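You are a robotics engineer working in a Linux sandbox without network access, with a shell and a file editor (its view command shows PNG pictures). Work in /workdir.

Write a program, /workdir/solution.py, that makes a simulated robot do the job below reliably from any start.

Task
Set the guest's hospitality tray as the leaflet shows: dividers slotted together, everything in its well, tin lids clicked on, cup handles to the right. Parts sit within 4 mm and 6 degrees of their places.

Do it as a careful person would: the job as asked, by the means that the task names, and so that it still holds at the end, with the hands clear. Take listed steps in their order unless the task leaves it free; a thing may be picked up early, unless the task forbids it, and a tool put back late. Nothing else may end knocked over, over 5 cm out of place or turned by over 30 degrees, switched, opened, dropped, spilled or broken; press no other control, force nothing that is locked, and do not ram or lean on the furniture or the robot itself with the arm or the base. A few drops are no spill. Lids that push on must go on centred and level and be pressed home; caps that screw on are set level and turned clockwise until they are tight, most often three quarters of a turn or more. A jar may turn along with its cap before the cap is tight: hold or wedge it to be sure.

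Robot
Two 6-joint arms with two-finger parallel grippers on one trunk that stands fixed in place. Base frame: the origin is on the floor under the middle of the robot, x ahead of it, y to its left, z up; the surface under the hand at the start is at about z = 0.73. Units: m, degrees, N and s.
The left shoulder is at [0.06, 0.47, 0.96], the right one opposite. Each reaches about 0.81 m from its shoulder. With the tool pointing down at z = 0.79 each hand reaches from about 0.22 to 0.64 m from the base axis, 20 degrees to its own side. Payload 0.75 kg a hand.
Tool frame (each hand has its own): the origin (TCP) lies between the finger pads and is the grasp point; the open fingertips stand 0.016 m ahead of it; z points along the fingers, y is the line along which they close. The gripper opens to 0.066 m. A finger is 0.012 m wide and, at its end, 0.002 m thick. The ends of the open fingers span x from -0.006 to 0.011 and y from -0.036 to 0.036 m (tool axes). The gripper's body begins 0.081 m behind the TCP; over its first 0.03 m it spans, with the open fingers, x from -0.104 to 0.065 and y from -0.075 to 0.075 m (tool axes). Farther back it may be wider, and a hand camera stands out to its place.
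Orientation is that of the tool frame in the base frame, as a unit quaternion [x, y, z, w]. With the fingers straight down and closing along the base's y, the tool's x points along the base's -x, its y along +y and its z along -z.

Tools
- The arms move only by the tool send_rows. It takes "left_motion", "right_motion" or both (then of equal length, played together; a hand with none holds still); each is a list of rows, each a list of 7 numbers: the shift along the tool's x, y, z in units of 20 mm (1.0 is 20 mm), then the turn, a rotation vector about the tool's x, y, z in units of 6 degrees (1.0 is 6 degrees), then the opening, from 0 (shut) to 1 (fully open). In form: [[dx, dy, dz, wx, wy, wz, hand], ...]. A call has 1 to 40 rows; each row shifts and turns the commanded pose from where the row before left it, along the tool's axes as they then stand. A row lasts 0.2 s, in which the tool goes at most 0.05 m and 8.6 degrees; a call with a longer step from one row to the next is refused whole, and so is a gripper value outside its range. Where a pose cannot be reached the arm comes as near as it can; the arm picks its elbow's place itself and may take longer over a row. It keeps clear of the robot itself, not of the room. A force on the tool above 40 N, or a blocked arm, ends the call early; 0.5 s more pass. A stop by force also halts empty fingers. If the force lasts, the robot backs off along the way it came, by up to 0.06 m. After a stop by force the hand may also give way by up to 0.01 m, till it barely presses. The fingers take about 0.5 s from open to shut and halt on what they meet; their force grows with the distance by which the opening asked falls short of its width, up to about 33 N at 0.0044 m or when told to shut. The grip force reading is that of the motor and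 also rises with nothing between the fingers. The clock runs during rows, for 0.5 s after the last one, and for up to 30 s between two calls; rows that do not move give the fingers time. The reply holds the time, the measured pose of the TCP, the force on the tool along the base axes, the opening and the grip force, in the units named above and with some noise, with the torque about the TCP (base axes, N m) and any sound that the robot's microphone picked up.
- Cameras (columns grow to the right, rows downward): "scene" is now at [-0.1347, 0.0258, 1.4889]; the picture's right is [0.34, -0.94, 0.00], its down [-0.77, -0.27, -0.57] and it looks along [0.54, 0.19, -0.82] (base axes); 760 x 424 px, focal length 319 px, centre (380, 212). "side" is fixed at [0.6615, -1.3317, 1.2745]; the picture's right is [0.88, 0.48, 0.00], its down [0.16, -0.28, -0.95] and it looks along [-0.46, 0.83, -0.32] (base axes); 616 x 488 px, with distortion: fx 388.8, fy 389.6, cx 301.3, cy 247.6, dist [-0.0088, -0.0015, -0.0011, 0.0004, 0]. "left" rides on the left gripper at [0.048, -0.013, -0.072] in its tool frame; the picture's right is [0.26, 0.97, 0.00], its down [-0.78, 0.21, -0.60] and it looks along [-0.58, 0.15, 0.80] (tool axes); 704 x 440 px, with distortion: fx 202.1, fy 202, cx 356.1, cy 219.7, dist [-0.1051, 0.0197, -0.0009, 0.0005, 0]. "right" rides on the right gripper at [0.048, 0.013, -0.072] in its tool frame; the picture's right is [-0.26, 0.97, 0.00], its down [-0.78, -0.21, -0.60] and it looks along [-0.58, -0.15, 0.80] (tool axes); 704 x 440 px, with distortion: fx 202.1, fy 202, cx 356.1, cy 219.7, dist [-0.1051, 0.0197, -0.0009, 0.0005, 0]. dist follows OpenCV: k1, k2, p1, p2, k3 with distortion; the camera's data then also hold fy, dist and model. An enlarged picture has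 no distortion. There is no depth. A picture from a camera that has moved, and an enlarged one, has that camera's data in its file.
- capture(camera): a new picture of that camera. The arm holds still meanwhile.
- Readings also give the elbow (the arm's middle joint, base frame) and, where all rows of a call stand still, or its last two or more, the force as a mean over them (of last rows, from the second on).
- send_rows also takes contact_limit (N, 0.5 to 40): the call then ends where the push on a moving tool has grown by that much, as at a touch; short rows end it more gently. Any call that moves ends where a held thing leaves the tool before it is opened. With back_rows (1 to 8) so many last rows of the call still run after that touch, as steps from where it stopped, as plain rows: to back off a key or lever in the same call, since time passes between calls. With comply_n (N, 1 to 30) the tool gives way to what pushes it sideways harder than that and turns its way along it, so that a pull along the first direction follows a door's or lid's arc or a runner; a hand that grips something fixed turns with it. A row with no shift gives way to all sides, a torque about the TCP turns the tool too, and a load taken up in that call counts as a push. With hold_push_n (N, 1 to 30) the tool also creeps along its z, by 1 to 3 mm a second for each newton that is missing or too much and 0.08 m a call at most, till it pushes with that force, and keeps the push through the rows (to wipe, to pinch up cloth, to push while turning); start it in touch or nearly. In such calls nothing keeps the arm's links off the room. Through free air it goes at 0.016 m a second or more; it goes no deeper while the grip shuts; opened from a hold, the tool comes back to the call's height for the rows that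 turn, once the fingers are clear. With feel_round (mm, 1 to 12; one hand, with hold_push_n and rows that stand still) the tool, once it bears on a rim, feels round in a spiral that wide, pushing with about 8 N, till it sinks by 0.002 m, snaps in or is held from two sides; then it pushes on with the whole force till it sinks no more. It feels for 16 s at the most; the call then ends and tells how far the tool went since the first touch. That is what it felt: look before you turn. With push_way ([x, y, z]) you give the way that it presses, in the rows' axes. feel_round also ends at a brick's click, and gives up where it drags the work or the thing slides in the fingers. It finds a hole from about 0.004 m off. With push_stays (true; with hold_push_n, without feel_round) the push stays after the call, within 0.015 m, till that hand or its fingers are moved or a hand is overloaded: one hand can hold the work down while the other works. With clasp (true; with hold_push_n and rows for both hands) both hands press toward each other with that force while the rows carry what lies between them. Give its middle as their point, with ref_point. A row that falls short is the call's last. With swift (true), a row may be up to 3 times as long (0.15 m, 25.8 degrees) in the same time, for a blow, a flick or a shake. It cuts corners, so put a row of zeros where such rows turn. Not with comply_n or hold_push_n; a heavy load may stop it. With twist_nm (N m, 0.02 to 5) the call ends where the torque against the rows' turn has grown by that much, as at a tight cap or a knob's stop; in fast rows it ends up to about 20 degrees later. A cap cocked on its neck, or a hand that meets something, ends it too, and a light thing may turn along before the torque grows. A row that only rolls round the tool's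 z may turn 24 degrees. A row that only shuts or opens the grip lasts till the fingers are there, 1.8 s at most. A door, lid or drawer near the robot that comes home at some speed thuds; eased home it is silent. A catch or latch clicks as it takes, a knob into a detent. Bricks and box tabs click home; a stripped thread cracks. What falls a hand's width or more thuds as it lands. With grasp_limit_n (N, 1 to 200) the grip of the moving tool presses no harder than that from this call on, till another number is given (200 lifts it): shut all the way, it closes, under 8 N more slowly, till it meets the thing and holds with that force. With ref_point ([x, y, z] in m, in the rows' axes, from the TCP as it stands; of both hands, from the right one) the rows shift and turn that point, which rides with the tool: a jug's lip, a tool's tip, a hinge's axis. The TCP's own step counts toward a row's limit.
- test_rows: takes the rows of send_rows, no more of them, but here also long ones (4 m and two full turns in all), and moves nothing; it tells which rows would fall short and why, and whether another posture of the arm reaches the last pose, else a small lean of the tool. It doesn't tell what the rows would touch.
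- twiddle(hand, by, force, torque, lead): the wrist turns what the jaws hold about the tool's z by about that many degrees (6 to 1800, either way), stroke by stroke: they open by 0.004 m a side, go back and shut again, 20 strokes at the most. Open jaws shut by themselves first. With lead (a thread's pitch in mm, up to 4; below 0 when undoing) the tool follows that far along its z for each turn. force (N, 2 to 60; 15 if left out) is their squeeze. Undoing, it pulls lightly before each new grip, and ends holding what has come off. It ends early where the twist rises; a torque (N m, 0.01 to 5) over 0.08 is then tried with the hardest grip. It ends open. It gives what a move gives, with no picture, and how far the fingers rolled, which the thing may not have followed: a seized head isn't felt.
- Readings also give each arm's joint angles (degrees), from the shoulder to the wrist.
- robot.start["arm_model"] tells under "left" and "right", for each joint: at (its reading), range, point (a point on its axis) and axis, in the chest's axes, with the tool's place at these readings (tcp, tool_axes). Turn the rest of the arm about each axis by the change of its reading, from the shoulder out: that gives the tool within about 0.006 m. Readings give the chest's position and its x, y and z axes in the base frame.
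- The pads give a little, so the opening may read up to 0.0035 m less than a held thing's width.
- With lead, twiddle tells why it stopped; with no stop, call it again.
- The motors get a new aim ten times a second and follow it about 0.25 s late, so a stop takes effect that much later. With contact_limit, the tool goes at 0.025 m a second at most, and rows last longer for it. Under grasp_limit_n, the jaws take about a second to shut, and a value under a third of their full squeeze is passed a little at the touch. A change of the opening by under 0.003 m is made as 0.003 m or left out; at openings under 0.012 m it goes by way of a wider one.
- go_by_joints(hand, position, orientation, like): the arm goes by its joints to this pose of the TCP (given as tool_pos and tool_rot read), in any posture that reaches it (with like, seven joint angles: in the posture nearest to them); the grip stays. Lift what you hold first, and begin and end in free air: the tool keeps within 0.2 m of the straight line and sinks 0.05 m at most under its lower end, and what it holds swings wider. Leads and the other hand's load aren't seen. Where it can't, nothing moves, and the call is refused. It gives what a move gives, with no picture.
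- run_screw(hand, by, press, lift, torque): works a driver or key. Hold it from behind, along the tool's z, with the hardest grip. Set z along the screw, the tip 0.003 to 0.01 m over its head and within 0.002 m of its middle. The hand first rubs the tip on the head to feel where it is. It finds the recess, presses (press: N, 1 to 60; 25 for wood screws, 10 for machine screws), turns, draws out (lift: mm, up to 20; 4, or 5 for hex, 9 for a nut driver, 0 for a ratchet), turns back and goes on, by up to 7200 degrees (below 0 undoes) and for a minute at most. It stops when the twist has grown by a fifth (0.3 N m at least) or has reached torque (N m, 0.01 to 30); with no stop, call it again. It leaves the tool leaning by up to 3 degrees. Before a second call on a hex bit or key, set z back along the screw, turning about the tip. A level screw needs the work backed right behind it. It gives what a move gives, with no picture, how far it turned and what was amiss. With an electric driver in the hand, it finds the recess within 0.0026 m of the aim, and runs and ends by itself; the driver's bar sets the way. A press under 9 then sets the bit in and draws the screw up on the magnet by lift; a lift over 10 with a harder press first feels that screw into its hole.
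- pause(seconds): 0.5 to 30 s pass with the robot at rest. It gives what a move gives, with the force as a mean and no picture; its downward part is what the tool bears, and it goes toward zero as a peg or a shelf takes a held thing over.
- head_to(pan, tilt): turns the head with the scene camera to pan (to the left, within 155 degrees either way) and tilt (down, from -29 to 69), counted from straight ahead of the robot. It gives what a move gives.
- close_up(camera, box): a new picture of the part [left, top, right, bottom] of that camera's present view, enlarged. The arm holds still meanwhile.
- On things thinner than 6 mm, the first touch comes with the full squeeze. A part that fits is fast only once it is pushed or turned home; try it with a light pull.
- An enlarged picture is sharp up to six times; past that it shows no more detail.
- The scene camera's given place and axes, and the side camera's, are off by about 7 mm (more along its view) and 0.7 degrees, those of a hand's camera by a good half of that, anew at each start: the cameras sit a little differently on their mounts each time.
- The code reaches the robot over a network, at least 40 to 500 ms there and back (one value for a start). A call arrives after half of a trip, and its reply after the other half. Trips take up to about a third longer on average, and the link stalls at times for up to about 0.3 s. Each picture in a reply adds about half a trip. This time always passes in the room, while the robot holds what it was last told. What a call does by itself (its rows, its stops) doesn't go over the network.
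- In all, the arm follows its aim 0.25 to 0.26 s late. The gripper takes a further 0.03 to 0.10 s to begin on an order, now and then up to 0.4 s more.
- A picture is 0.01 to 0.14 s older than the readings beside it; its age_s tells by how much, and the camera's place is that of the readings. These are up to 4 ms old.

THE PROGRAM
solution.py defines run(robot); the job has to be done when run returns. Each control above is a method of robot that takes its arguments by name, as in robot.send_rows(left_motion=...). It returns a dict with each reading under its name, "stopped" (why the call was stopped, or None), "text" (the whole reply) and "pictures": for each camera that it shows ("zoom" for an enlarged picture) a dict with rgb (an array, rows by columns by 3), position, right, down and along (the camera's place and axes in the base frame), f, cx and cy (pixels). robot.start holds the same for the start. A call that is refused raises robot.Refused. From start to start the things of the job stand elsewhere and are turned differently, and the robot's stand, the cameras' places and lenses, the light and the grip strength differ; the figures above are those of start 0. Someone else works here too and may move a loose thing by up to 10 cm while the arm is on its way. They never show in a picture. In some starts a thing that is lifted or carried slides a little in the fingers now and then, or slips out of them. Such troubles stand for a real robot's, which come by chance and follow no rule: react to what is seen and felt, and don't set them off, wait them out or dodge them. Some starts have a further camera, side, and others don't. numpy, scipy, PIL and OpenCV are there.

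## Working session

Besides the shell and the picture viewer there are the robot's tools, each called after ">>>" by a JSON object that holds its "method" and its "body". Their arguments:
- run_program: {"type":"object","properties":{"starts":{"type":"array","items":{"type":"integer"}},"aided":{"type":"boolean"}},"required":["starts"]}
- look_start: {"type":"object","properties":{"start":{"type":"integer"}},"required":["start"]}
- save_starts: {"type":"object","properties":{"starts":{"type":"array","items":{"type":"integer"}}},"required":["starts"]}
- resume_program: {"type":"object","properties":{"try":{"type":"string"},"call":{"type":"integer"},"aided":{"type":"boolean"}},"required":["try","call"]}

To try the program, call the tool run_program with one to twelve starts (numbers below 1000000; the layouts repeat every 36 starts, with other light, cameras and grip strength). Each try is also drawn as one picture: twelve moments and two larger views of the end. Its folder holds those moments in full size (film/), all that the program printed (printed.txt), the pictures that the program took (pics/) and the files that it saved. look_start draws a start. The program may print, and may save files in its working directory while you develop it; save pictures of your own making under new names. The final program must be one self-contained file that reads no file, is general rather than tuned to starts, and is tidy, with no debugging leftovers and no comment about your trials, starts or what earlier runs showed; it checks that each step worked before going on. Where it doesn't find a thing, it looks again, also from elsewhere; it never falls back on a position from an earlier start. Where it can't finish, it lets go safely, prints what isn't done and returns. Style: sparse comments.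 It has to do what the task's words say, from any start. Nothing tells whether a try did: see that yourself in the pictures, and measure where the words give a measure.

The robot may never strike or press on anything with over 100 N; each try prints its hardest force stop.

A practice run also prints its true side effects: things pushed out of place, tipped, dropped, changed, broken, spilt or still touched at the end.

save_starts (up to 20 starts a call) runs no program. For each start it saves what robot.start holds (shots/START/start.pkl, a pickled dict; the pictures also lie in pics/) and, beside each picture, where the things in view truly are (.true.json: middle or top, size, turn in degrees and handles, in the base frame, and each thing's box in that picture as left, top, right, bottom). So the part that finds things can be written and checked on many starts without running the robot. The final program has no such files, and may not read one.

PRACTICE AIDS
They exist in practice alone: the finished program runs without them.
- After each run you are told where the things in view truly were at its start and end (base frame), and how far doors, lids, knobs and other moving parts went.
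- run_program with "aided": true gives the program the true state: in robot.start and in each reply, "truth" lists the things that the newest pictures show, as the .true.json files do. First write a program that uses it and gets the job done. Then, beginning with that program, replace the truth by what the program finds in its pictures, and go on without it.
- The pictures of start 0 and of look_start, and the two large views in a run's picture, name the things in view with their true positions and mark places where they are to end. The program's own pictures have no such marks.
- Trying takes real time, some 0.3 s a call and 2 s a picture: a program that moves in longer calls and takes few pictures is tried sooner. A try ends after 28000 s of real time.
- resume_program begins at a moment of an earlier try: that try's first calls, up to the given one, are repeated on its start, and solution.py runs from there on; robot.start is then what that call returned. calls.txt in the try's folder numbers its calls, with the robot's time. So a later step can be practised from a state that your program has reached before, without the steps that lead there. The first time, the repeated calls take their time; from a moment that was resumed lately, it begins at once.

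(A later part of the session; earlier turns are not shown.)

```bash
cd /workdir; cat src/70_world.py src/50_find.py
```

```text
class Slot:
    """A place in the tray, or on the part in another slot. `depth` is how far its part goes down once it enters."""

    def __init__(self, name, x, y, z, depth, yaw=0.0, base=None):
        self.kind, self.seat, self.depth = KINDS[name], flat(x * MM, y * MM, z * MM, yaw), depth * MM
        self.base, self.thing, self.on_tray, self.tries = base, None, z > 1, 0
        self.hides = 0 if self.kind.shape is LID or not self.on_tray else (FOAM - FLOOR) * MM if name in HOLDERS else self.depth

    def holds(self, T):
        """Whether a part at T, in the tray's frame, sits here."""
        miss = gap(T, self.seat)
        return norm(miss[:2]) < 3.2 * MM and miss[2] < 2.6 * MM and tilt_of(T) < 4 * DEG and (self.kind.round or abs(miss[5]) < 4 * DEG)


def leaflet_order():
    slots = [Slot("long divider", 0, CROSSING[1], FLOOR, POSTS - FLOOR), Slot("short divider", CROSSING[0], 0, FLOOR, 34, 90 * DEG)]
    for name in ("strong capsule", "mild capsule"):
        slots += [Slot(name, x, y, FOAM, BLOCK[1][2] - FOAM) for x, y, _ in WELLS[name]]

    def wells(*names):
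        return [Slot(name, x, y, FLOOR, FOAM - FLOOR) for name in names for x, y, _ in WELLS[name]]

    def on(base, name, z, depth):
        return Slot(name, *base.seat[:2, 3] / MM, FLOOR + z, depth, base=base)

    green, red, bowl = jars = wells("green tin", "red tin", "sugar bowl")
    lids = [on(green, "green lid", 50.5, 9.5), on(red, "red lid", 50.5, 9.5), on(bowl, "sugar lid", 39.4, 6.3)]
    saucers = wells("saucer")
    return slots + wells("milk") + jars + lids + saucers + [on(saucer, "cup", 7.7, 4) for saucer in saucers] + wells("bottle")


def turned(cov, R):
    return block_diag(R, R) @ cov @ block_diag(R, R).T


class World:
    """What is known of the things, and the looking that keeps it true."""

    def __init__(self, link):
        self.link, self.slots = link, leaflet_order()
        self.things, self.fixtures, self.tray, self.head, self.ground = [], {}, None, None, None

    def obstacles(self, *without):
        held = [arm.held for arm in self.link.arms]
        return Obstacles([t for t in self.things if t not in without and t not in held], self.fixtures.values())

    def goal(self, slot):
        T = self.tray.T @ slot.seat
        if slot.base:
            T[:2, 3] = apply(slot.base.thing.T, slot.seat[:3, 3] - slot.base.seat[:3, 3])[:2]
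        return T

    def forget(self, thing):
        self.things.remove(thing)
        for slot in self.slots:
            if slot.thing is thing:
                slot.thing = None

    def spare(self, kind):
        """The things of a kind that are not yet in their slots."""
        return [t for t in self.things if t.kind is kind and all(slot.thing is not t for slot in self.slots)]

    def follow_tray(self):
        for thing in self.things:
            if thing.seat is not None:
                thing.T = self.tray.T @ thing.seat

    def sights(self, thing, views, C, cov):
        margin = min(0.05, 0.004 + 3 * np.sqrt(np.diag(cov)[:3].max()) + 2 * thing.shape.size * np.sqrt(np.diag(cov)[3:5].max()))
        others = in_front(self.things, thing, C[:3, 3])
        return [masked(view, C, thing.shape, thing.T, others, margin) for view in views]

    def observe(self, arm, thing, views, least=0.5):
        """Fits a standing thing in a hand's pictures; what differs from the forecast corrects both the thing and the arm."""
        H = -carry(thing.T[:3, 3] - arm.pose[:3, 3]) @ arm.sensitivity()
        S = H @ arm.P @ H.T + thing.cov
        fit = locate(thing.shape.sunk_to(thing.hidden), thing.T, S, self.sights(thing, views, arm.pose @ arm.mount, S))
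        if not fit.good(least):
            return False
        seen, share = gap(fit.T, thing.T), thing.cov @ np.linalg.inv(S)
        arm.learn(H, S, fit, seen)
        thing.T = nudge(thing.T, share @ seen)
        thing.cov = thing.cov - share @ (S - fit.cov) @ share.T + spread(np.array([0.1, 0.1, 0.05]), np.array([0.01, 0.01, 0.02]))
        if thing.seat is not None:
            thing.seat = inv(self.tray.T) @ thing.T
        self.follow_tray()
        if arm.held:
            arm.held.T = arm.pose @ arm.hold
        return True

    def observe_widely(self, arm, thing, views, least=0.5):
        if self.observe(arm, thing, views, least):
            return True
        cov, thing.cov = thing.cov, thing.cov + spread(np.array([6, 6, 0.5]), np.array([0.3, 0.3, 2]))
        if self.observe(arm, thing, views, least + 0.1):
            return True
        thing.cov = cov
        return False

    def observe_hold(self, arm, views):
        """Measures how the held thing sits in the fingers, where it may have slid or pivoted."""
        thing, T = arm.held, arm.pose
        thing.T = T @ arm.hold
        about_pads = carry(arm.hold[:3, 3] - PAD)
        for shift, turn, least in (((0.5, 0.15, 0.5), (0.3, 1, 0.2), 0.62), ((4, 0.6, 4), (2, 10, 2), 0.5)):
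            cov = turned(arm.hold_cov + about_pads @ spread(np.array(shift), np.array(turn)) @ about_pads.T, T[:3, :3])
            fit = locate(thing.shape.sunk_to(thing.hidden), thing.T, cov, self.sights(thing, views, T @ arm.mount, cov))
            if fit.good(least):
                thing.T, arm.hold, arm.hold_cov = fit.T, inv(T) @ fit.T, turned(fit.cov, T[:3, :3].T)
                return True
        return False

    def overview(self, view):
        """A picture of the head's camera, with the arms marked as blind."""
        view.T = view.told if self.head is None else self.head
        for arm in self.link.arms:
            for hull in arm_hulls(arm):
                view.cover(view.blind, apply(inv(view.T), hull))
        return view

    def loose(self):
        held = [arm.held for arm in self.link.arms]
        return [t for t in self.things if t is not self.tray and t.seat is None and t not in held]

    def check(self, view, thing, shift, turn=1, wide=False):
        """Fits a thing near where it is thought to be."""
        sight = masked(view, view.T, thing.shape, thing.T, in_front(self.things, thing, view.T[:3, 3]))
        shape, cov = thing.shape.sunk_to(thing.hidden), spread(np.array([shift, shift, shift / 2]), np.array([0.3, 0.3, turn]))
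        return locate(shape, thing.T, cov, [sight]) if wide else refine(shape, thing.T, thing.T, cov, [sight], (3, 2))

    def hidden_from(self, view, thing):
        """Whether a picture shows too little of a thing's place to tell if it is there."""
        return self.behind_leaflet(view, thing) or self.check(view, thing, 2).shown < 0.15 * view.f[0] * thing.shape.size

    def behind_leaflet(self, view, thing):
        return any(behind_box(apply(inv(T) @ thing.T, thing.shape.skin), apply(inv(T), view.T[:3, 3]), lo - 0.01, hi + 0.01).any()
                   for name, (T, lo, hi) in self.fixtures.items() if name == "leaflet")

    def glance(self, arm):
        """A loose thing that, as the head or a hand sees, no longer stands where it was."""
        def gone(fit):
            return fit.shown >= 18 and fit.match < 0.42

        scene = View(self.link.call("capture", camera="scene")["pictures"]["scene"])
        for view, closer in ((self.overview(scene), lambda P: self.overview(self.link.panorama(P))), (arm.picture(), arm.enlarged)):
            for thing in self.loose():
                if thing.kind.ring and not self.behind_leaflet(view, thing) and gone(self.check(view, thing, 2)):
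                    if gone(self.check(closer(apply(thing.T, thing.shape.skin)), thing, 3, 8, True)):
                        return thing

    def survey(self):
        """Finds the tray and the loose things with the head's camera. The arms have to be out of the way."""
        (x0, y0), (x1, y1) = AREA
        view = self.overview(self.link.panorama(np.array([(x, y, z) for y in (y0, y1) for x, z in ((x0 + 0.03, TABLE), (x1, TABLE + 0.15))])))
        fit = find_tray(view, self.things)
        if fit is None or not fit.good(0.5, 300):
            raise Trouble("the tray is not to be seen")
        if self.head is None:
            # The tray lies level on the table, which tells how the camera truly sits.
            level = pose(view.T[:3, 3], flat(0, 0, 0, yaw_of(fit.T))[:3, :3] @ fit.T[:3, :3].T) @ pose(-view.T[:3, 3])
            level = raised(level, TABLE - (level @ fit.T)[2, 3])
            self.head = view.T = level @ view.T
            fit.T = level @ fit.T
            self.tray = Thing(KINDS["tray"], fit.T, None)
        self.tray.T, self.tray.cov = flat(*fit.T[:2, 3], TABLE, yaw_of(fit.T)), spread(np.array([0.4, 0.4, 0.1]), np.array([0.03, 0.03, 0.08]))
        loose = self.loose()
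        self.things = [self.tray] + [t for t in self.things if t is not self.tray and t not in loose]
        self.follow_tray()
        for slot in self.slots:
            if slot.thing and not any(top.base is slot and top.thing for top in self.slots):
                fit = self.check(view, slot.thing, 1.5, 6)
                moved = gap(fit.T, slot.thing.T)
                if fit.shown >= 40 and not (fit.good(0.42) and norm(moved[:3]) < 3 * MM and (slot.kind.round or abs(moved[5]) < 4 * DEG)):
                    slot.thing = None
        if "leaflet" not in self.fixtures:
            T = find_leaflet(view)
            if T is not None:
                T = flat(*T[:2, 3], TABLE, yaw_of(T)) @ pose(R=rot((0, 24 * DEG, 0)))
                self.fixtures["leaflet"] = T, np.array([0, -Sheet.half, 0]), np.array([0.12, Sheet.half, Sheet.height])
        self.find(view, AREA)
        for thing in loose:
            if thing.kind in self.missing() and self.hidden_from(view, thing):
                self.things.append(thing)
        if self.ground is None:
            self.take_stock()

    def find(self, view, area):
        """Adds the missing things that a picture shows."""
        self.things += find_round(view, [kind for kind in self.missing() if kind.ring], self.things, area)
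        for kind in self.missing():
            divider = kind.name in HOLDERS and find_divider(kind, view, self.things)
            if divider:
                self.things.append(divider)
                x, y, z = np.array(HOLDERS[kind.name]) * MM
                self.fixtures.setdefault(kind.name, (divider.T, np.array([-x / 2, -y / 2, -0.004]), np.array([x / 2, y / 2, z - 0.003])))

    def take_stock(self):
        """Notes where the table is sure to be, and that of two like wells the one farther from its parts is filled first."""
        points = np.vstack([apply(self.tray.T, self.tray.shape.skin), *(t.middle for t in self.things)])
        self.ground = cv2.convexHull(points[:, :2].astype(np.float32))
        for i, (a, b) in enumerate(zip(self.slots, self.slots[1:])):
            parts = [t.middle for t in self.things if t.kind is a.kind is b.kind]
            if parts:
                self.slots[i:i + 2] = sorted((a, b), key=lambda slot: -norm((self.tray.T @ slot.seat)[:3, 3] - np.mean(parts, 0)))

    def missing(self):
        kinds = [slot.kind for slot in self.slots]
        for thing in self.things:
            if thing.kind in kinds:
                kinds.remove(thing.kind)
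        return kinds

AREA = np.array([(0.2, -0.66), (0.84, 0.72)])


def tint(rgb):
    """Colour without brightness: red against green, and both against blue."""
    rgb = np.asarray(rgb, np.float32)
    r, g, b = np.moveaxis(rgb, -1, 0)
    return np.stack([r - g, (r + g) / 2 - b], -1) / (rgb.max(-1)[..., None] + 10)


class Overhead:
    """A picture redrawn as from above; it is true for what lies at height z."""

    def __init__(self, view, z, cell, area=AREA):
        self.origin, self.cell = area[0], cell
        X, Y = np.meshgrid(*(np.arange(a, b, cell) for a, b in area.T), indexing="ij")
        P = apply(inv(view.T), np.stack([X, Y, 0 * X + z], -1))
        uv = view.pixels(P)
        self.seen = view.clear(uv) & (P[..., 2] > 0.02)
        blur = max(0.3, 0.35 * cell * view.f[0] / (view.T[2, 3] - z) * 0.7)
        self.rgb = cv2.remap(cv2.GaussianBlur(view.rgb, (0, 0), blur), uv.astype(np.float32), None, cv2.INTER_LINEAR, borderMode=cv2.BORDER_REPLICATE)

    def grain(self):
        """The edges' directions, as two layers: the cosine and the sine of twice their angle."""
        x = np.sqrt(self.rgb.astype(np.float32) + 6) * 16
        x = cv2.GaussianBlur(cv2.transform(x, np.array([[0.33, 0.4, 0.27], [0.9, -0.9, 0], [0.4, 0.4, -0.8]], np.float32)), (0, 0), 0.7)
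        gx, gy = (cv2.Scharr(x, cv2.CV_32F, *d, scale=1 / 32) for d in ((0, 1), (1, 0)))
        xx, xy, yy = ((a * b).sum(-1) for a, b in ((gx, gx), (gx, gy), (gy, gy)))
        scale = self.seen / (xx + yy + 12)
        return [((yy - xx) * scale).astype(np.float32), (-2 * xy * scale).astype(np.float32)]

    def response(self, layer, P, weights):
        n = int(np.abs(P[:, :2]).max() / self.cell) + 2
        kernel = np.zeros((2 * n + 1,) * 2, np.float32)
        np.add.at(kernel, tuple(np.rint(P[:, :2] / self.cell).astype(int).T + n), weights)
        return cv2.filter2D(layer, -1, kernel, borderType=cv2.BORDER_CONSTANT)

    def edge_response(self, grain, P, t):
        a = 2 * np.arctan2(t[:, 1], t[:, 0])
        return self.response(grain[0], P, np.cos(a) / len(a)) + self.response(grain[1], P, np.sin(a) / len(a))

    def peaks(self, score, yaws, count, apart, least):
        """The best places (x, y, yaw) of score(yaw), a map like this one."""
        best, way = np.full(self.seen.shape, -9, np.float32), np.zeros(self.seen.shape)
        for yaw in yaws:
            s = score(yaw)
            way[s > best] = yaw
            best = np.maximum(best, s)
        found = []
        while len(found) < count and best.max() > least:
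            i, j = np.unravel_index(best.argmax(), best.shape)
            found.append((*(self.origin + np.array([i, j]) * self.cell), way[i, j]))
            cv2.circle(best, (int(j), int(i)), int(apart / self.cell), -9, -1)
        return found


def patch(x0, x1, y0, y1, weight):
    """Rows of x, y and weight that fill a rectangle given in mm."""
    P = np.array([(x, y) for x in np.arange(x0, x1, 1.9) for y in np.arange(y0, y1, 1.9)]) * MM
    return np.c_[P, np.full(len(P), weight / len(P))]


def stencil_peaks(top, layer, stencil, yaws, count):
    layer = (layer * top.seen).astype(np.float32)
    return top.peaks(lambda yaw: top.response(layer, stencil[:, :2] @ turn_z(yaw)[:2, :2].T, stencil[:, 2]), yaws, count, 0.03, 0.2)


def masked(view, C, shape, T, others, margin=0.012):
    """A sight of the part of a picture around a shape, with what the other things hide of it blanked out."""
    seen = apply(inv(C) @ T, shape.skin)
    far = max(np.median(seen[:, 2]), 0.05)
    part = view.part(seen[seen[:, 2] > min(0.01, seen[:, 2].max() - 1e-6)], 10 + margin * view.f[0] / far)
    mask = part.blind.copy()
    for other_shape, other in others:
        for hull in other_shape.hulls:
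            P = apply(inv(C) @ other, hull)
            part.cover(mask, P, 1.5 + 0.0012 * view.f[0] / max(np.median(P[:, 2]), 0.05))
    return part, C, mask


def in_front(things, thing, eye):
    """The things that may hide this one from the eye."""
    def far(t):
        return norm(t.middle[:2] - eye[:2])

    def before(t):
        if thing.kind.name == "tray" or t.kind.name == "tray":
            return t.kind.name != "tray"
        for a, b, sign in ((t, thing, 1), (thing, t, -1)):
            if isinstance(a.shape, Divider) and not isinstance(b.shape, Divider):
                return sign * np.prod(apply(inv(a.T), [eye, b.middle])[:, 1]) < 0
        if norm(t.middle[:2] - thing.middle[:2]) < 0.015:
            return t.middle[2] > thing.middle[2]
        return far(t) < far(thing) or isinstance(t.shape, Divider)

    return [(t.shape, t.T) for t in things if t is not thing and before(t)]


def colour_error(thing, view, C, mask):
    """How far the colour that a thing shows is from that of its kind."""
    eye = apply(inv(thing.T), C[:3, 3]) / MM
    P = ring(*thing.kind.ring, 2.0)[0]
    uv = view.pixels(apply(inv(C) @ thing.T, P[~thing.shape.hides(P, eye)] * MM))
    u, v = np.rint(uv[view.clear(uv, mask)]).astype(int).T
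    if len(u) < 4:
        return 1.0
    rgb = view.rgb[v, u]
    dull = thing.kind.colour == WHITE and np.median(rgb) < 0.9 * np.median(view.rgb)
    return float(np.percentile(np.linalg.norm(tint(rgb) - thing.kind.colour, axis=1), 40)) + dull


def face_handle(cup, view, C, mask):
    """Turns a cup to where the picture shows its handle, and tells how well it shows."""
    def support(yaw):
        T = inv(C) @ cup.T @ flat(0, 0, 0, yaw)
        P, t = cup.shape.handle(inv(T)[:3, 3] / MM, 1.5)
        uv, ahead = (view.pixels(apply(T, Q * MM)) for Q in (P, P + 0.1 * t))
        ok = view.clear(uv, mask)
        if not ok.any():
            return 0.0
        offset, weight = view.edges(uv[ok], unit(ahead - uv)[ok, ::-1] * (-1, 1), 2)
        return (weight * np.exp(-offset ** 2 / 2)).sum() / (ok.sum() + 25)

    best, yaw = max((support(yaw), yaw) for yaw in np.arange(360) * DEG)
    cup.T = cup.T @ flat(0, 0, 0, yaw)
    return best


def find_tray(view, things):
    """The tray's best fit anywhere in a picture."""
    top = Overhead(view, TABLE + RIM * MM, 3 * MM)
    grain = [cv2.GaussianBlur(layer, (0, 0), 1.0) for layer in top.grain()]
    rim = [(x * (OUTER[0] - 3), y * (OUTER[1] - 3), 0) for x, y in ((-1, -1), (1, -1), (1, 1), (-1, 1))]
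    P, t = joined([line(rim[i - 1], rim[i], 2) for i in range(4)])
    shape, fits = KINDS["tray"].shape, []
    for x, y, yaw in top.peaks(lambda a: top.edge_response(grain, P @ turn_z(a).T * MM, t @ turn_z(a).T), np.arange(0, 180, 2) * DEG, 4, 0.025, 0.1):
        sight = masked(view, view.T, shape, flat(x, y, TABLE, yaw), [], 0.03)
        for T in (flat(x, y, TABLE, yaw), flat(x, y, TABLE, yaw + np.pi)):
            mask = masked(view, view.T, shape, T, [(t.shape, T @ t.seat) for t in things if t.seat is not None], 0.03)[2]
            fits.append(locate(shape, T, spread(np.array([7, 7, 8]), np.array([0.7, 0.7, 1.5])), [(sight[0], view.T, mask if mask.shape == sight[2].shape else None)]))
        if any(fit.good(0.7) for fit in fits):
            break
    return max(fits, key=lambda fit: fit.match, default=None)


def find_leaflet(view):
    """The leaflet's pose, if the picture shows it."""
    top, sheet = Overhead(view, TABLE, 4 * MM, AREA + ((0, 0), (0.06, 0))), Sheet()
    light = cv2.morphologyEx(top.rgb.min(-1), cv2.MORPH_CLOSE, np.ones((3, 3), np.uint8))
    ground, paper = np.percentile(light[top.seen], (50, 96))
    half = sheet.half / MM
    stencil = np.vstack([patch(1, 20, -half, half, 1), patch(-20, -1, -half, half, -1)] +
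                        [patch(0, 70, s * (half + d) - 7, s * (half + d) + 7, w) for s in (-1, 1) for d, w in ((-7, 0.3), (14, -0.3))])
    fits = []
    for x, y, yaw in stencil_peaks(top, np.clip((light - ground) / max(paper - ground, 1), 0, 1), stencil, np.arange(-30, 31, 1.5) * DEG, 3):
        T = flat(x, y, TABLE, yaw) @ pose(R=rot((0, sheet.lean, 0)))
        fits.append(locate(sheet, T, spread(np.array([8, 8, 1]), np.array([0.2, 2, 1.5])), [masked(view, view.T, sheet, T, [], 0.03)]))
    best = max(fits, key=lambda fit: fit.match, default=None)
    return best.T if best and best.good(0.45) else None


def find_divider(kind, view, things):
    """A divider that stands in its holder; which way round it stands is only a guess."""
    rest = copy.copy(view)
    rest.blind = view.blind.copy()
    for thing in things:
        rest.cover(rest.blind, apply(inv(view.T) @ thing.T, thing.shape.skin))
    top = Overhead(rest, TABLE + 0.036, 2 * MM)
    wood = np.exp(-(np.linalg.norm(tint(top.rgb) - WOOD, axis=-1) / 0.22) ** 4)
    half = kind.shape.radius / MM
    stencil = np.vstack([patch(-half, half, -2, 2, 1)] + [patch(-half, half, s * 48 - 4, s * 48 + 4, -0.4) for s in (-1, 1)] +
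                        [patch(s * (half + d) - 10, s * (half + d) + 10, -3, 3, w) for s in (-1, 1) for d, w in ((-10, 0.2), (14, -0.4))])
    shape, best = Divider(2 * half, kind.shape.slot, kind.shape.slot_up, HOLDERS[kind.name]), None
    for x, y, yaw in stencil_peaks(top, wood, stencil, np.arange(-45, 135, 2) * DEG, 4):
        for turn in (0, np.pi):
            thing = Thing(kind, flat(x, y, TABLE + 0.004, yaw + turn), spread(np.array([8, 8, 0.7]), np.array([0.3, 0.3, 1.5])), shape)
            fit = locate(shape, thing.T, thing.cov, [masked(view, view.T, shape, thing.T, in_front(things, thing, view.T[:3, 3]), 0.025)])
            if fit.good(0.55, 120) and (best is None or fit.match > best[0]):
                best = fit.match, Thing(kind, fit.T, spread(np.array([2, 2, 1]), np.array([1, 0.3, 0.5])), shape)


def find_round(view, wanted, things, area=AREA, least=0.6):
    """Finds the wanted kinds of round things where they stand upright on the table, beside the things already known."""
    wanted, things, found, trials = list(wanted), list(things), [], []
    eye, cov = view.T[:3, 3], spread(np.array([2.5, 2.5, 0.7]), np.array([0.3, 0.3, 1]))
    for shape in dict.fromkeys(kind.shape for kind in wanted):
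        top = Overhead(view, TABLE + shape.crown[0][1] * MM, 1.3 * MM, area)
        P, t = joined([ring(r, 0, 1.0)[:2] for r, _ in shape.crown])
        grain = [cv2.GaussianBlur(layer, (0, 0), 0.6) for layer in top.grain()]
        for x, y, _ in top.peaks(lambda yaw: top.edge_response(grain, P * MM, t), [0], 14, 0.012, 0.15):
            trials += [Thing(kind, flat(x, y, TABLE), cov) for kind in dict.fromkeys(wanted) if kind.shape is shape]

    def rated(trial):
        sight = masked(view, view.T, trial.shape, trial.T, in_front(things, trial, eye))
        error = colour_error(trial, *sight)
        if error > 0.5:
            return 0.0
        body = BODIES.get(trial.shape, trial.shape)
        fit = refine(body, trial.T, trial.T, cov, [sight], (4, 3, 2))
        trial.T, trial.sight = fit.T, sight
        return fit.match * min(1, fit.count / 30) - 1.5 * max(0, colour_error(trial, *sight) - 0.2)

    def free(trial):
        return not any(overlap(trial, other) for other in things)

    for _ in range(2):
        scores = [(rated(trial), i) for i, trial in enumerate(trials) if trial.kind in wanted and free(trial)]
        for score, i in sorted(scores, reverse=True):
            trial = trials[i]
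            if score > least and trial.kind in wanted and free(trial) and (not found or rated(trial) > least):
                if trial.shape is CUP:
                    face_handle(trial, *trial.sight)
                trial.cov, trial.sight = spread(np.array([1.5, 1.5, 0.7]), np.array([0.3, 0.3, 8])), None
                wanted.remove(trial.kind)
                things.append(trial)
                found.append(trial)
    return found


def overlap(thing, other):
    """Whether a round thing would stand where another thing is."""
    x, y, _ = np.abs(apply(inv(other.T), thing.middle)) / MM
    r = thing.shape.radius / MM - 3
    if other.kind.name == "tray":
        return x < OUTER[0] + r and y < OUTER[1] + r
    if isinstance(other.shape, Divider):
        return x < other.shape.radius / MM + r and y < r
    return np.hypot(x, y) < other.shape.radius / MM + r
```

```bash
cd /workdir; cat src/10_geom.py src/20_view.py src/35_kinds.py
```

```text
import contextlib
import copy

import cv2
import numpy as np
from scipy.linalg import block_diag
from scipy.spatial.transform import Rotation

MM = 0.001
DEG = np.pi / 180
UP = np.array([0.0, 0.0, 1.0])
TABLE = 0.73
MIDDLE = np.array([0.45, 0.0, TABLE])
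SPAN = 0.066


def pose(p=(0, 0, 0), R=None):
    T = np.eye(4)
    T[:3, 3] = p
    if R is not None:
        T[:3, :3] = R
    return T


def rot(v):
    return cv2.Rodrigues(np.asarray(v, float))[0]


def rotvec(R):
    return Rotation.from_matrix(R).as_rotvec()


def flat(x, y, z, yaw=0.0):
    return pose((x, y, z), rot((0, 0, yaw)))


def inv(T):
    return pose(-T[:3, :3].T @ T[:3, 3], T[:3, :3].T)


def apply(T, P):
    return np.asarray(P, float) @ T[:3, :3].T + T[:3, 3]


def nudge(T, d):
    """T shifted by d[:3] and turned about its own origin by d[3:], both in the outer frame's axes."""
    return pose(T[:3, 3] + d[:3], rot(d[3:]) @ T[:3, :3])


def gap(A, B):
    """The nudge that takes B to A."""
    return np.r_[A[:3, 3] - B[:3, 3], rotvec(A[:3, :3] @ B[:3, :3].T)]


def raised(T, dz):
    return pose(T[:3, 3] + UP * dz, T[:3, :3])


def yaw_of(T):
    return np.arctan2(T[1, 0], T[0, 0])


def tilt_of(T):
    return np.arccos(np.clip(abs(T[2, 2]), 0, 1))


def wrap(a, period=2 * np.pi):
    return (a + period / 2) % period - period / 2


def unit(v):
    v = np.asarray(v, float)
    return v / np.maximum(np.linalg.norm(v, axis=-1, keepdims=True), 1e-12)


def norm(v):
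    return float(np.linalg.norm(v))


def skew(v):
    return np.array([[0, -v[2], v[1]], [v[2], 0, -v[0]], [-v[1], v[0], 0.0]])


def square(M):
    u, _, v = np.linalg.svd(M)
    return u @ v


def spread(shift, turn):
    """Covariance of a nudge from its deviations in mm and degrees (one number or three each)."""
    return np.diag(np.r_[np.ones(3) * shift * MM, np.ones(3) * turn * DEG] ** 2 + 1e-14)


def carry(lever):
    """Takes a nudge about one point to the same motion about a point that lies `lever` from it."""
    A = np.eye(6)
    A[:3, 3:] = -skew(lever)
    return A


class View:
    """A picture with its camera model and its edge images."""

    def __init__(self, pic):
        self.rgb = np.ascontiguousarray(pic["rgb"])
        self.h, self.w = self.rgb.shape[:2]
        self.f = np.array([pic["f"], pic.get("fy", pic["f"])], float)
        self.c = np.array([pic["cx"], pic["cy"]], float) - 0.5
        self.dist = np.array(pic["dist"], float) if pic.get("dist") is not None else None
        self.told = pose(pic["position"], square(np.array([pic["right"], pic["down"], pic["along"]], float).T))
        self.T = self.told
        self.blind = np.zeros((self.h, self.w), np.uint8)
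        self.grad = None
        self.maps = {}

    def pixels(self, P):
        """Points in the camera's frame to pixels."""
        z = np.maximum(P[..., 2:], 1e-3)
        xy = P[..., :2] / z
        if self.dist is not None:
            k1, k2, p1, p2, k3 = self.dist
            xy = xy * np.minimum(1, 3.2 / np.maximum(np.linalg.norm(xy, axis=-1, keepdims=True), 1e-9))
            x, y = xy[..., 0], xy[..., 1]
            r = x * x + y * y
            g = 1 + r * (k1 + r * (k2 + r * k3))
            xy = np.stack([x * g + 2 * p1 * x * y + p2 * (r + 2 * x * x), y * g + p1 * (r + 2 * y * y) + 2 * p2 * x * y], -1)
        return xy * self.f + self.c

    def project(self, P):
        return self.pixels(apply(inv(self.T), P))

    def rays(self, uv):
        """Pixels to directions in the camera's frame."""
        want = (np.asarray(uv, float) - self.c) / self.f
        d = np.concatenate([want, np.ones(want.shape[:-1] + (1,))], -1)
        if self.dist is not None:
            for _ in range(25):
                d[..., :2] += 0.9 * (want - (self.pixels(d) - self.c) / self.f)
        return d

    def on_plane(self, uv, z):
        d = self.rays(uv) @ self.T[:3, :3].T
        return self.T[:3, 3] + d * ((z - self.T[2, 3]) / np.minimum(d[..., 2:], -1e-6))

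    def inside(self, uv, margin=2):
        return (uv[..., 0] >= margin) & (uv[..., 0] < self.w - 1 - margin) & (uv[..., 1] >= margin) & (uv[..., 1] < self.h - 1 - margin)

    def clear(self, uv, mask=None, margin=3):
        """Which pixels are in the picture and not hidden."""
        ok = self.inside(uv, margin)
        u, v = np.where(ok[..., None], np.rint(uv), 0).astype(int).reshape(-1, 2).T
        return ok & ((self.blind if mask is None else mask)[v, u] == 0).reshape(ok.shape)

    def box(self, uv, margin, most=4.0):
        """The part of the picture to enlarge in order to see these pixels."""
        lo, hi = (np.clip(v, 0, (self.w, self.h)) for v in (uv.min(0) - margin, uv.max(0) + margin))
        size = np.array([self.w, self.h])
        half = size / 2 * np.clip(((hi - lo) / size).max(), 1 / most, 1)
        middle = np.clip((lo + hi) / 2, half, size - half)
        return [int(v) for v in (*(middle - half), *(middle + half))]

    def part(self, P, margin):
        """The part of the picture around points given in the camera's frame."""
        uv = self.pixels(P)
        lo = np.clip(uv.min(0) - margin, 0, (self.w - 24, self.h - 24)).astype(int)
        hi = np.clip(uv.max(0) + margin, lo + 24, (self.w, self.h)).astype(int)
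        part = copy.copy(self)
        part.rgb, part.blind = (np.ascontiguousarray(a[lo[1]:hi[1], lo[0]:hi[0]]) for a in (self.rgb, self.blind))
        part.c, (part.w, part.h), part.grad, part.maps = self.c - lo, hi - lo, None, {}
        return part

    def cover(self, mask, P, grow=0):
        """Paints the hull of points (camera frame) into a mask."""
        P = P[P[:, 2] > 0.004]
        if len(P) < 3:
            return
        hull = cv2.convexHull(np.clip(self.pixels(P), -4000, 4000).astype(np.int32))
        cv2.fillConvexPoly(mask, hull, 1)
        if grow > 0:
            cv2.polylines(mask, [hull], True, 1, 2 * int(grow) + 1)

    def gradients(self):
        if self.grad is None:
            x = np.sqrt(self.rgb.astype(np.float32) + 6) * 16
            mix = np.array([[0.33, 0.4, 0.27], [0.9, -0.9, 0], [0.4, 0.4, -0.8]], np.float32)
            x = cv2.GaussianBlur(cv2.transform(x, mix), (0, 0), 0.8)
            self.grad = [cv2.Scharr(x, cv2.CV_32F, 1, 0, scale=1 / 32), cv2.Scharr(x, cv2.CV_32F, 0, 1, scale=1 / 32)]
            self.noise = max(0.35, float(np.median(np.linalg.norm(self.grad[0][::3, ::3], axis=-1))))
        return self.grad

    def edge_maps(self, blur):
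        """How much of an edge there is near each pixel, for eight directions."""
        if 0 not in self.maps:
            gx, gy = self.gradients()
            xx, xy, yy = (cv2.GaussianBlur((a * b).sum(-1), (0, 0), 0.8) for a, b in ((gx, gx), (gx, gy), (gy, gy)))
            maps = []
            for a in np.arange(8) * np.pi / 8:
                c, s = np.float32(np.cos(a)), np.float32(np.sin(a))
                along = np.sqrt(np.maximum(c * c * xx + 2 * c * s * xy + s * s * yy, 0))
                across = np.sqrt(np.maximum(s * s * xx - 2 * c * s * xy + c * c * yy, 0))
                e = np.maximum(along - 1.7 * across - 0.5 * self.noise, 0)
                maps.append(e / (e + 2.0 * self.noise + 1.0))
            self.maps[0] = maps
        if blur not in self.maps:
            k = np.ones((2 * int(blur * 0.6) + 1,) * 2, np.uint8)
            self.maps[blur] = np.array([cv2.GaussianBlur(cv2.dilate(m, k), (0, 0), blur * 0.7) for m in self.maps[0]])
        return self.maps[blur]

    def edges(self, uv, n, reach):
        """Offset along n from each pixel to the edge that best matches it, and that edge's weight."""
        gx, gy = self.gradients()
        s = np.arange(-reach - 0.5, reach + 0.6, 0.5)
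        t = np.stack([-n[:, 1], n[:, 0]], -1)
        nx, ny = n[:, 0, None, None], n[:, 1, None, None]
        ax = ay = 0
        for k in (-1.3, 0, 1.3):
            at = (uv[:, None] + k * t[:, None] + s[None, :, None] * n[:, None]).astype(np.float32)
            ax = ax + cv2.remap(gx, at, None, cv2.INTER_CUBIC, borderMode=cv2.BORDER_REPLICATE) / 3
            ay = ay + cv2.remap(gy, at, None, cv2.INTER_CUBIC, borderMode=cv2.BORDER_REPLICATE) / 3
        e = np.linalg.norm(ax * nx + ay * ny, axis=-1)
        across = np.linalg.norm(ay * nx - ax * ny, axis=-1)[:, 1:-1]
        lo, mid, hi = e[:, :-2], e[:, 1:-1], e[:, 2:]
        peak = (mid >= lo) & (mid > hi) & (mid > 1.5 * self.noise) & (across < 0.55 * mid + 0.3 * self.noise)
        strength = mid / (mid + 3 * self.noise + 2)
        score = peak * strength ** 2 * np.exp(-(s[1:-1] / (0.8 * reach)) ** 2)
        i, j = np.arange(len(uv)), score.argmax(1)
        curve = np.minimum(lo[i, j] - 2 * mid[i, j] + hi[i, j], -1e-6)
        offset = s[j + 1] + np.clip(0.25 * (lo[i, j] - hi[i, j]) / curve, -0.3, 0.3)
        return offset, (score[i, j] > 0) * strength[i, j]


class Fit:
    """Where a shape is, in a frame of the caller's choice, with its covariance and how well it matched."""

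    def __init__(self, T, cov, hits):
        self.T, self.cov, self.shown, self.count = T, cov, len(hits), int(np.sum(hits))
        self.match = self.count / max(self.shown, 1)

    def good(self, match=0.55, count=25):
        return self.match >= match and self.count >= count


def sample(shape, T, view, C, mask, step):
    """The visible edge points of a shape at T for a camera at C: pixels, normals, and their change with a nudge."""
    to_cam = inv(C) @ T
    P, t = shape.outline(inv(to_cam)[:3, 3], step)
    Pc = apply(to_cam, P)
    uv = view.pixels(Pc)
    ok = view.clear(uv, mask) & (Pc[:, 2] > 0.01)
    P, t, Pc, uv = P[ok], t[ok] @ to_cam[:3, :3].T, Pc[ok], uv[ok]
    D = np.stack([view.pixels(Pc + 1e-5 * C[k, :3]) - uv for k in range(3)], -1) / 1e-5
    d = unit(view.pixels(Pc + 1e-5 * t) - uv)
    J = np.concatenate([D, np.cross((P @ T[:3, :3].T)[:, None], D)], -1)
    return uv, np.stack([-d[:, 1], d[:, 0]], -1), J


def step_for(shape, T, view, C, pixels):
    return max(0.4 * MM, pixels * max(norm(T[:3, 3] - C[:3, 3]), 0.07) / view.f[0], shape.size / 150)


def search(shape, T, cov, view, C, mask, keep=3):
    """Coarse search for the poses within cov that lie on most edges."""
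    rng = np.random.default_rng(1)
    uv, n, J = sample(shape, T, view, C, mask, step_for(shape, T, view, C, 4))
    if len(uv) < 10:
        return [T]
    pick = rng.permutation(len(uv))[:220]
    uv, n, J = uv[pick], n[pick], J[pick]
    way = np.rint(np.arctan2(n[:, 1], n[:, 0]) / (np.pi / 8)).astype(int) % 8
    L = np.linalg.cholesky(cov)
    B = (J @ L).reshape(-1, 6)
    size, axes = np.linalg.eigh(B.T @ B / len(uv))
    size = np.sqrt(np.maximum(size, 1e-9))
    L, B = L @ axes, (B @ axes).astype(np.float32)

    def score(x, blur):
        p = uv.astype(np.float32) + (x.astype(np.float32) @ B.T).reshape(len(x), -1, 2) + 0.5
        u, v = np.clip(p[..., 0], 0, view.w - 1).astype(np.int32), np.clip(p[..., 1], 0, view.h - 1).astype(np.int32)
        return view.edge_maps(blur)[way, v, u].mean(1) - 0.006 * (x * x).sum(1)

    x = rng.normal(size=(3000, 6)) * np.where(size > 0.4 * size.max(), 1.4, 0.7)
    seeds = None
    for blur in [b for b in (8, 4, 2) if b < size.max() * 0.7] + [1]:
        for _ in range(2):
            order = np.argsort(-score(x, blur))
            seeds = x[order[:1]]
            for i in order[1:400]:
                if len(seeds) < 12 and np.linalg.norm((seeds - x[i]) * size, axis=1).min() > 1.5 * blur:
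                    seeds = np.vstack([seeds, x[i]])
            x = np.repeat(seeds, 1500 // len(seeds), 0)
            x = np.vstack([seeds, x + rng.normal(size=x.shape) * np.minimum(0.6 * blur / size, 0.6) * rng.random((len(x), 1))])
    far = [s for i, s in enumerate(seeds) if all(norm((s - o) * size) > 3 for o in seeds[:i])]
    return [nudge(T, L @ s) for s in far[:keep]]


def refine(shape, T, prior, cov, sights, reaches=(5, 3, 2, 2)):
    """Pulls a shape's edges onto those of one or more pictures; sights are (view, camera pose, mask)."""
    P = np.linalg.inv(cov)
    for reach in reaches:
        A, r, w = [], [], []
        for view, C, mask in sights:
            uv, n, J = sample(shape, T, view, C, mask, step_for(shape, T, view, C, 3))
            if len(uv):
                offset, weight = view.edges(uv, n, reach)
                A.append(np.einsum("ni,nij->nj", n, J))
                r.append(offset)
                w.append(weight)
        if not A:
            return Fit(prior, cov, [])
        A, r, w = np.vstack(A), np.concatenate(r), np.concatenate(w)
        # Neighbouring edge points share their errors, so many of them count for less than their number.
        worth = 1 / (0.25 * (2 + len(r) / 40))
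        d, off = np.zeros(6), gap(T, prior)
        for scale in (0.6, 0.4, 0.3, 0.25, 0.25):
            k = w / (1 + ((r - A @ d) / (scale * reach)) ** 2) ** 2 * worth
            info = A.T @ (A * k[:, None])
            d = np.linalg.solve(info + P, A.T @ (k * r) - P @ off)
        T = nudge(T, d)
    return Fit(T, np.linalg.inv(info + P), (w > 0) & (np.abs(r - A @ d) < 1.0))


def locate(shape, prior, cov, sights, keep=3):
    """Search in the first picture, then refine in all."""
    P = np.linalg.inv(cov)
    fits = [refine(shape, T, prior, cov, sights) for T in search(shape, prior, cov, *sights[0], keep=keep)]
    return max(fits, key=lambda f: f.match - 0.003 * gap(f.T, prior) @ P @ gap(f.T, prior))


class Kind:
    """A sort of part: its shape, a ring (radius, height) that shows its colour, and its grip (height, width, force)."""

    def __init__(self, name, shape, ring=None, colour=None, grip=None, loose=1.0):
        self.name, self.shape, self.ring, self.colour, self.loose = name, shape, ring, colour, loose * MM
        self.round = type(shape) is Turned
        if grip:
            self.grip_height, self.grip_width, self.grip_force = grip[0] * MM, grip[1] * MM, grip[2]


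def portion(foot, waist, top, height):
    rings, flange = [(r, height) for r in (top, 11.27, 9.97, 4.47)], height - 1.7
    return Turned([(foot, 0), (waist, flange - 0.01), (16.02, flange), (16.02, height)], [(foot, 0.8), (16.02, flange), *rings], [(2, flange - 2)])


CAPSULE, MILK = portion(11.45, 12.88, 16.02, 28.75), portion(12.4, 14.18, 15.5, 26.6)
TIN = Turned([(24.07, 0), (24.07, 49.7), (22.53, 50.05), (22.53, 59.75)],
             [(24.07, 1), (24.07, 49.7), (22.53, 50.07), (22.53, 59.75, 2.2, 2.2), (21.38, 59.751)], [(2, 48), (52, 57)])
LID = Turned([(24.03, 0), (24.03, 14.87)], [(24.03, 0), (24.03, 14.87, 1.76, 1.76)], [(1, 13)])
BOWL = Turned([(24.12, 0), (24.22, 8.22), (28.12, 23.71), (28.0, 45.7)], [(24.12, 1.03)], [(2, 7), (11, 21), (26, 43)],
              [(21.03, 4.7, 24.98, 45.7)], (26.54, 45.76, 1.57, 1.14))
BOWL_LID = Turned([(23, 0), (23, 6.3), (28.07, 6.31), (28.07, 9.26), (6.7, 13.3), (7.5, 27.6)],
                  [(7.5, 27.6, 2.7, 2.7), (28.07, 6.32), (28.07, 9.26, 1.2, 1.2)], [(15, 25)])
SAUCER = Turned([(28, 0), (28, 7), (53.3, 18), (53.3, 19.7)], [(53.3, 18), (53.3, 19.7)], [], [(22.35, 11.7, 53.3, 19.7), (20.9, 7.7, 22.35, 11.7)])
CUP_LINES = ([(18.7, 0), (20.55, 5), (24.86, 11), (26.8, 20), (29, 35), (29.44, 56)], [(18.7, 0)], [(6, 54)],
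             [(16.73, 5.7, 26.32, 56)], (27.88, 56, 1.56, 1.14))
CUP = Cup(*CUP_LINES)
BODIES = {CUP: Turned(*CUP_LINES)}
BOTTLE = Turned([(27.4, 0), (27.4, 95), (22.5, 115), (13, 130), (13, 139.39), (15.55, 139.4), (15.55, 156.3)],
                [(27.4, 0, 4.4, -4.4), (27.4, 36.2), (27.4, 44.9), (27.4, 78.2), (15.55, 139.4), (15.55, 156.3, 2.4, 2.4)], [(5, 128), (140, 153)])
WHITE, BLUE, WOOD = (0.0, 0.02), (-0.42, -0.58), (0.25, 0.47)
KINDS = {kind.name: kind for kind in [
    Kind("tray", TrayShape()),
    Kind("long divider", Divider(342, CROSSING[0], True), grip=(27, 4, 40), loose=0.55),
    Kind("short divider", Divider(202, CROSSING[1], False), grip=(27, 4, 40), loose=0.55),
    Kind("mild capsule", CAPSULE, (13.6, 28.75), (0.45, 0.62), (25, 32, 14), 2.0),
    Kind("strong capsule", CAPSULE, (13.6, 28.75), (0.35, -0.5), (25, 32, 14), 2.0),
    Kind("milk", MILK, (13.3, 26.6), BLUE, (23, 32, 14), 1.3),
    Kind("green tin", TIN, (24.07, 45), (-0.45, -0.05), (42, 48, 25), 0.9),
    Kind("red tin", TIN, (24.07, 45), (0.6, 0.35), (42, 48, 25), 0.9),
    Kind("sugar bowl", BOWL, (26.4, 45.7), WHITE, (38, 56, 25), 1.1),
    Kind("green lid", LID, (15, 14.87), (-0.55, -0.05), (11.5, 48, 20), 0.8),
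    Kind("red lid", LID, (15, 14.87), (0.72, 0.35), (11.5, 48, 20), 0.8),
    Kind("sugar lid", BOWL_LID, (22, 10.2), WHITE, (23, 15, 25), 1.8),
    Kind("saucer", SAUCER, (42, 19.7), WHITE, (18, 3.3, 30), 1.0),
    Kind("cup", CUP, (28, 56), WHITE, (46, 59, 25), 2.0),
    Kind("bottle", BOTTLE, (9, 156.3), BLUE, (149, 31, 40), 0.7)]}
HOLDERS = {"long divider": (220, 35, 10), "short divider": (130, 35, 10)}


class Thing:
    """A part as far as it is known; `seat` is its place on the tray once it is there."""

    def __init__(self, kind, T, cov, shape=None):
        self.kind, self.T, self.cov, self.shape = kind, T, cov, shape or kind.shape
        self.seat, self.hidden = None, 0.0

    @property
    def middle(self):
        return apply(self.T, (0, 0, self.shape.height / 2))
```

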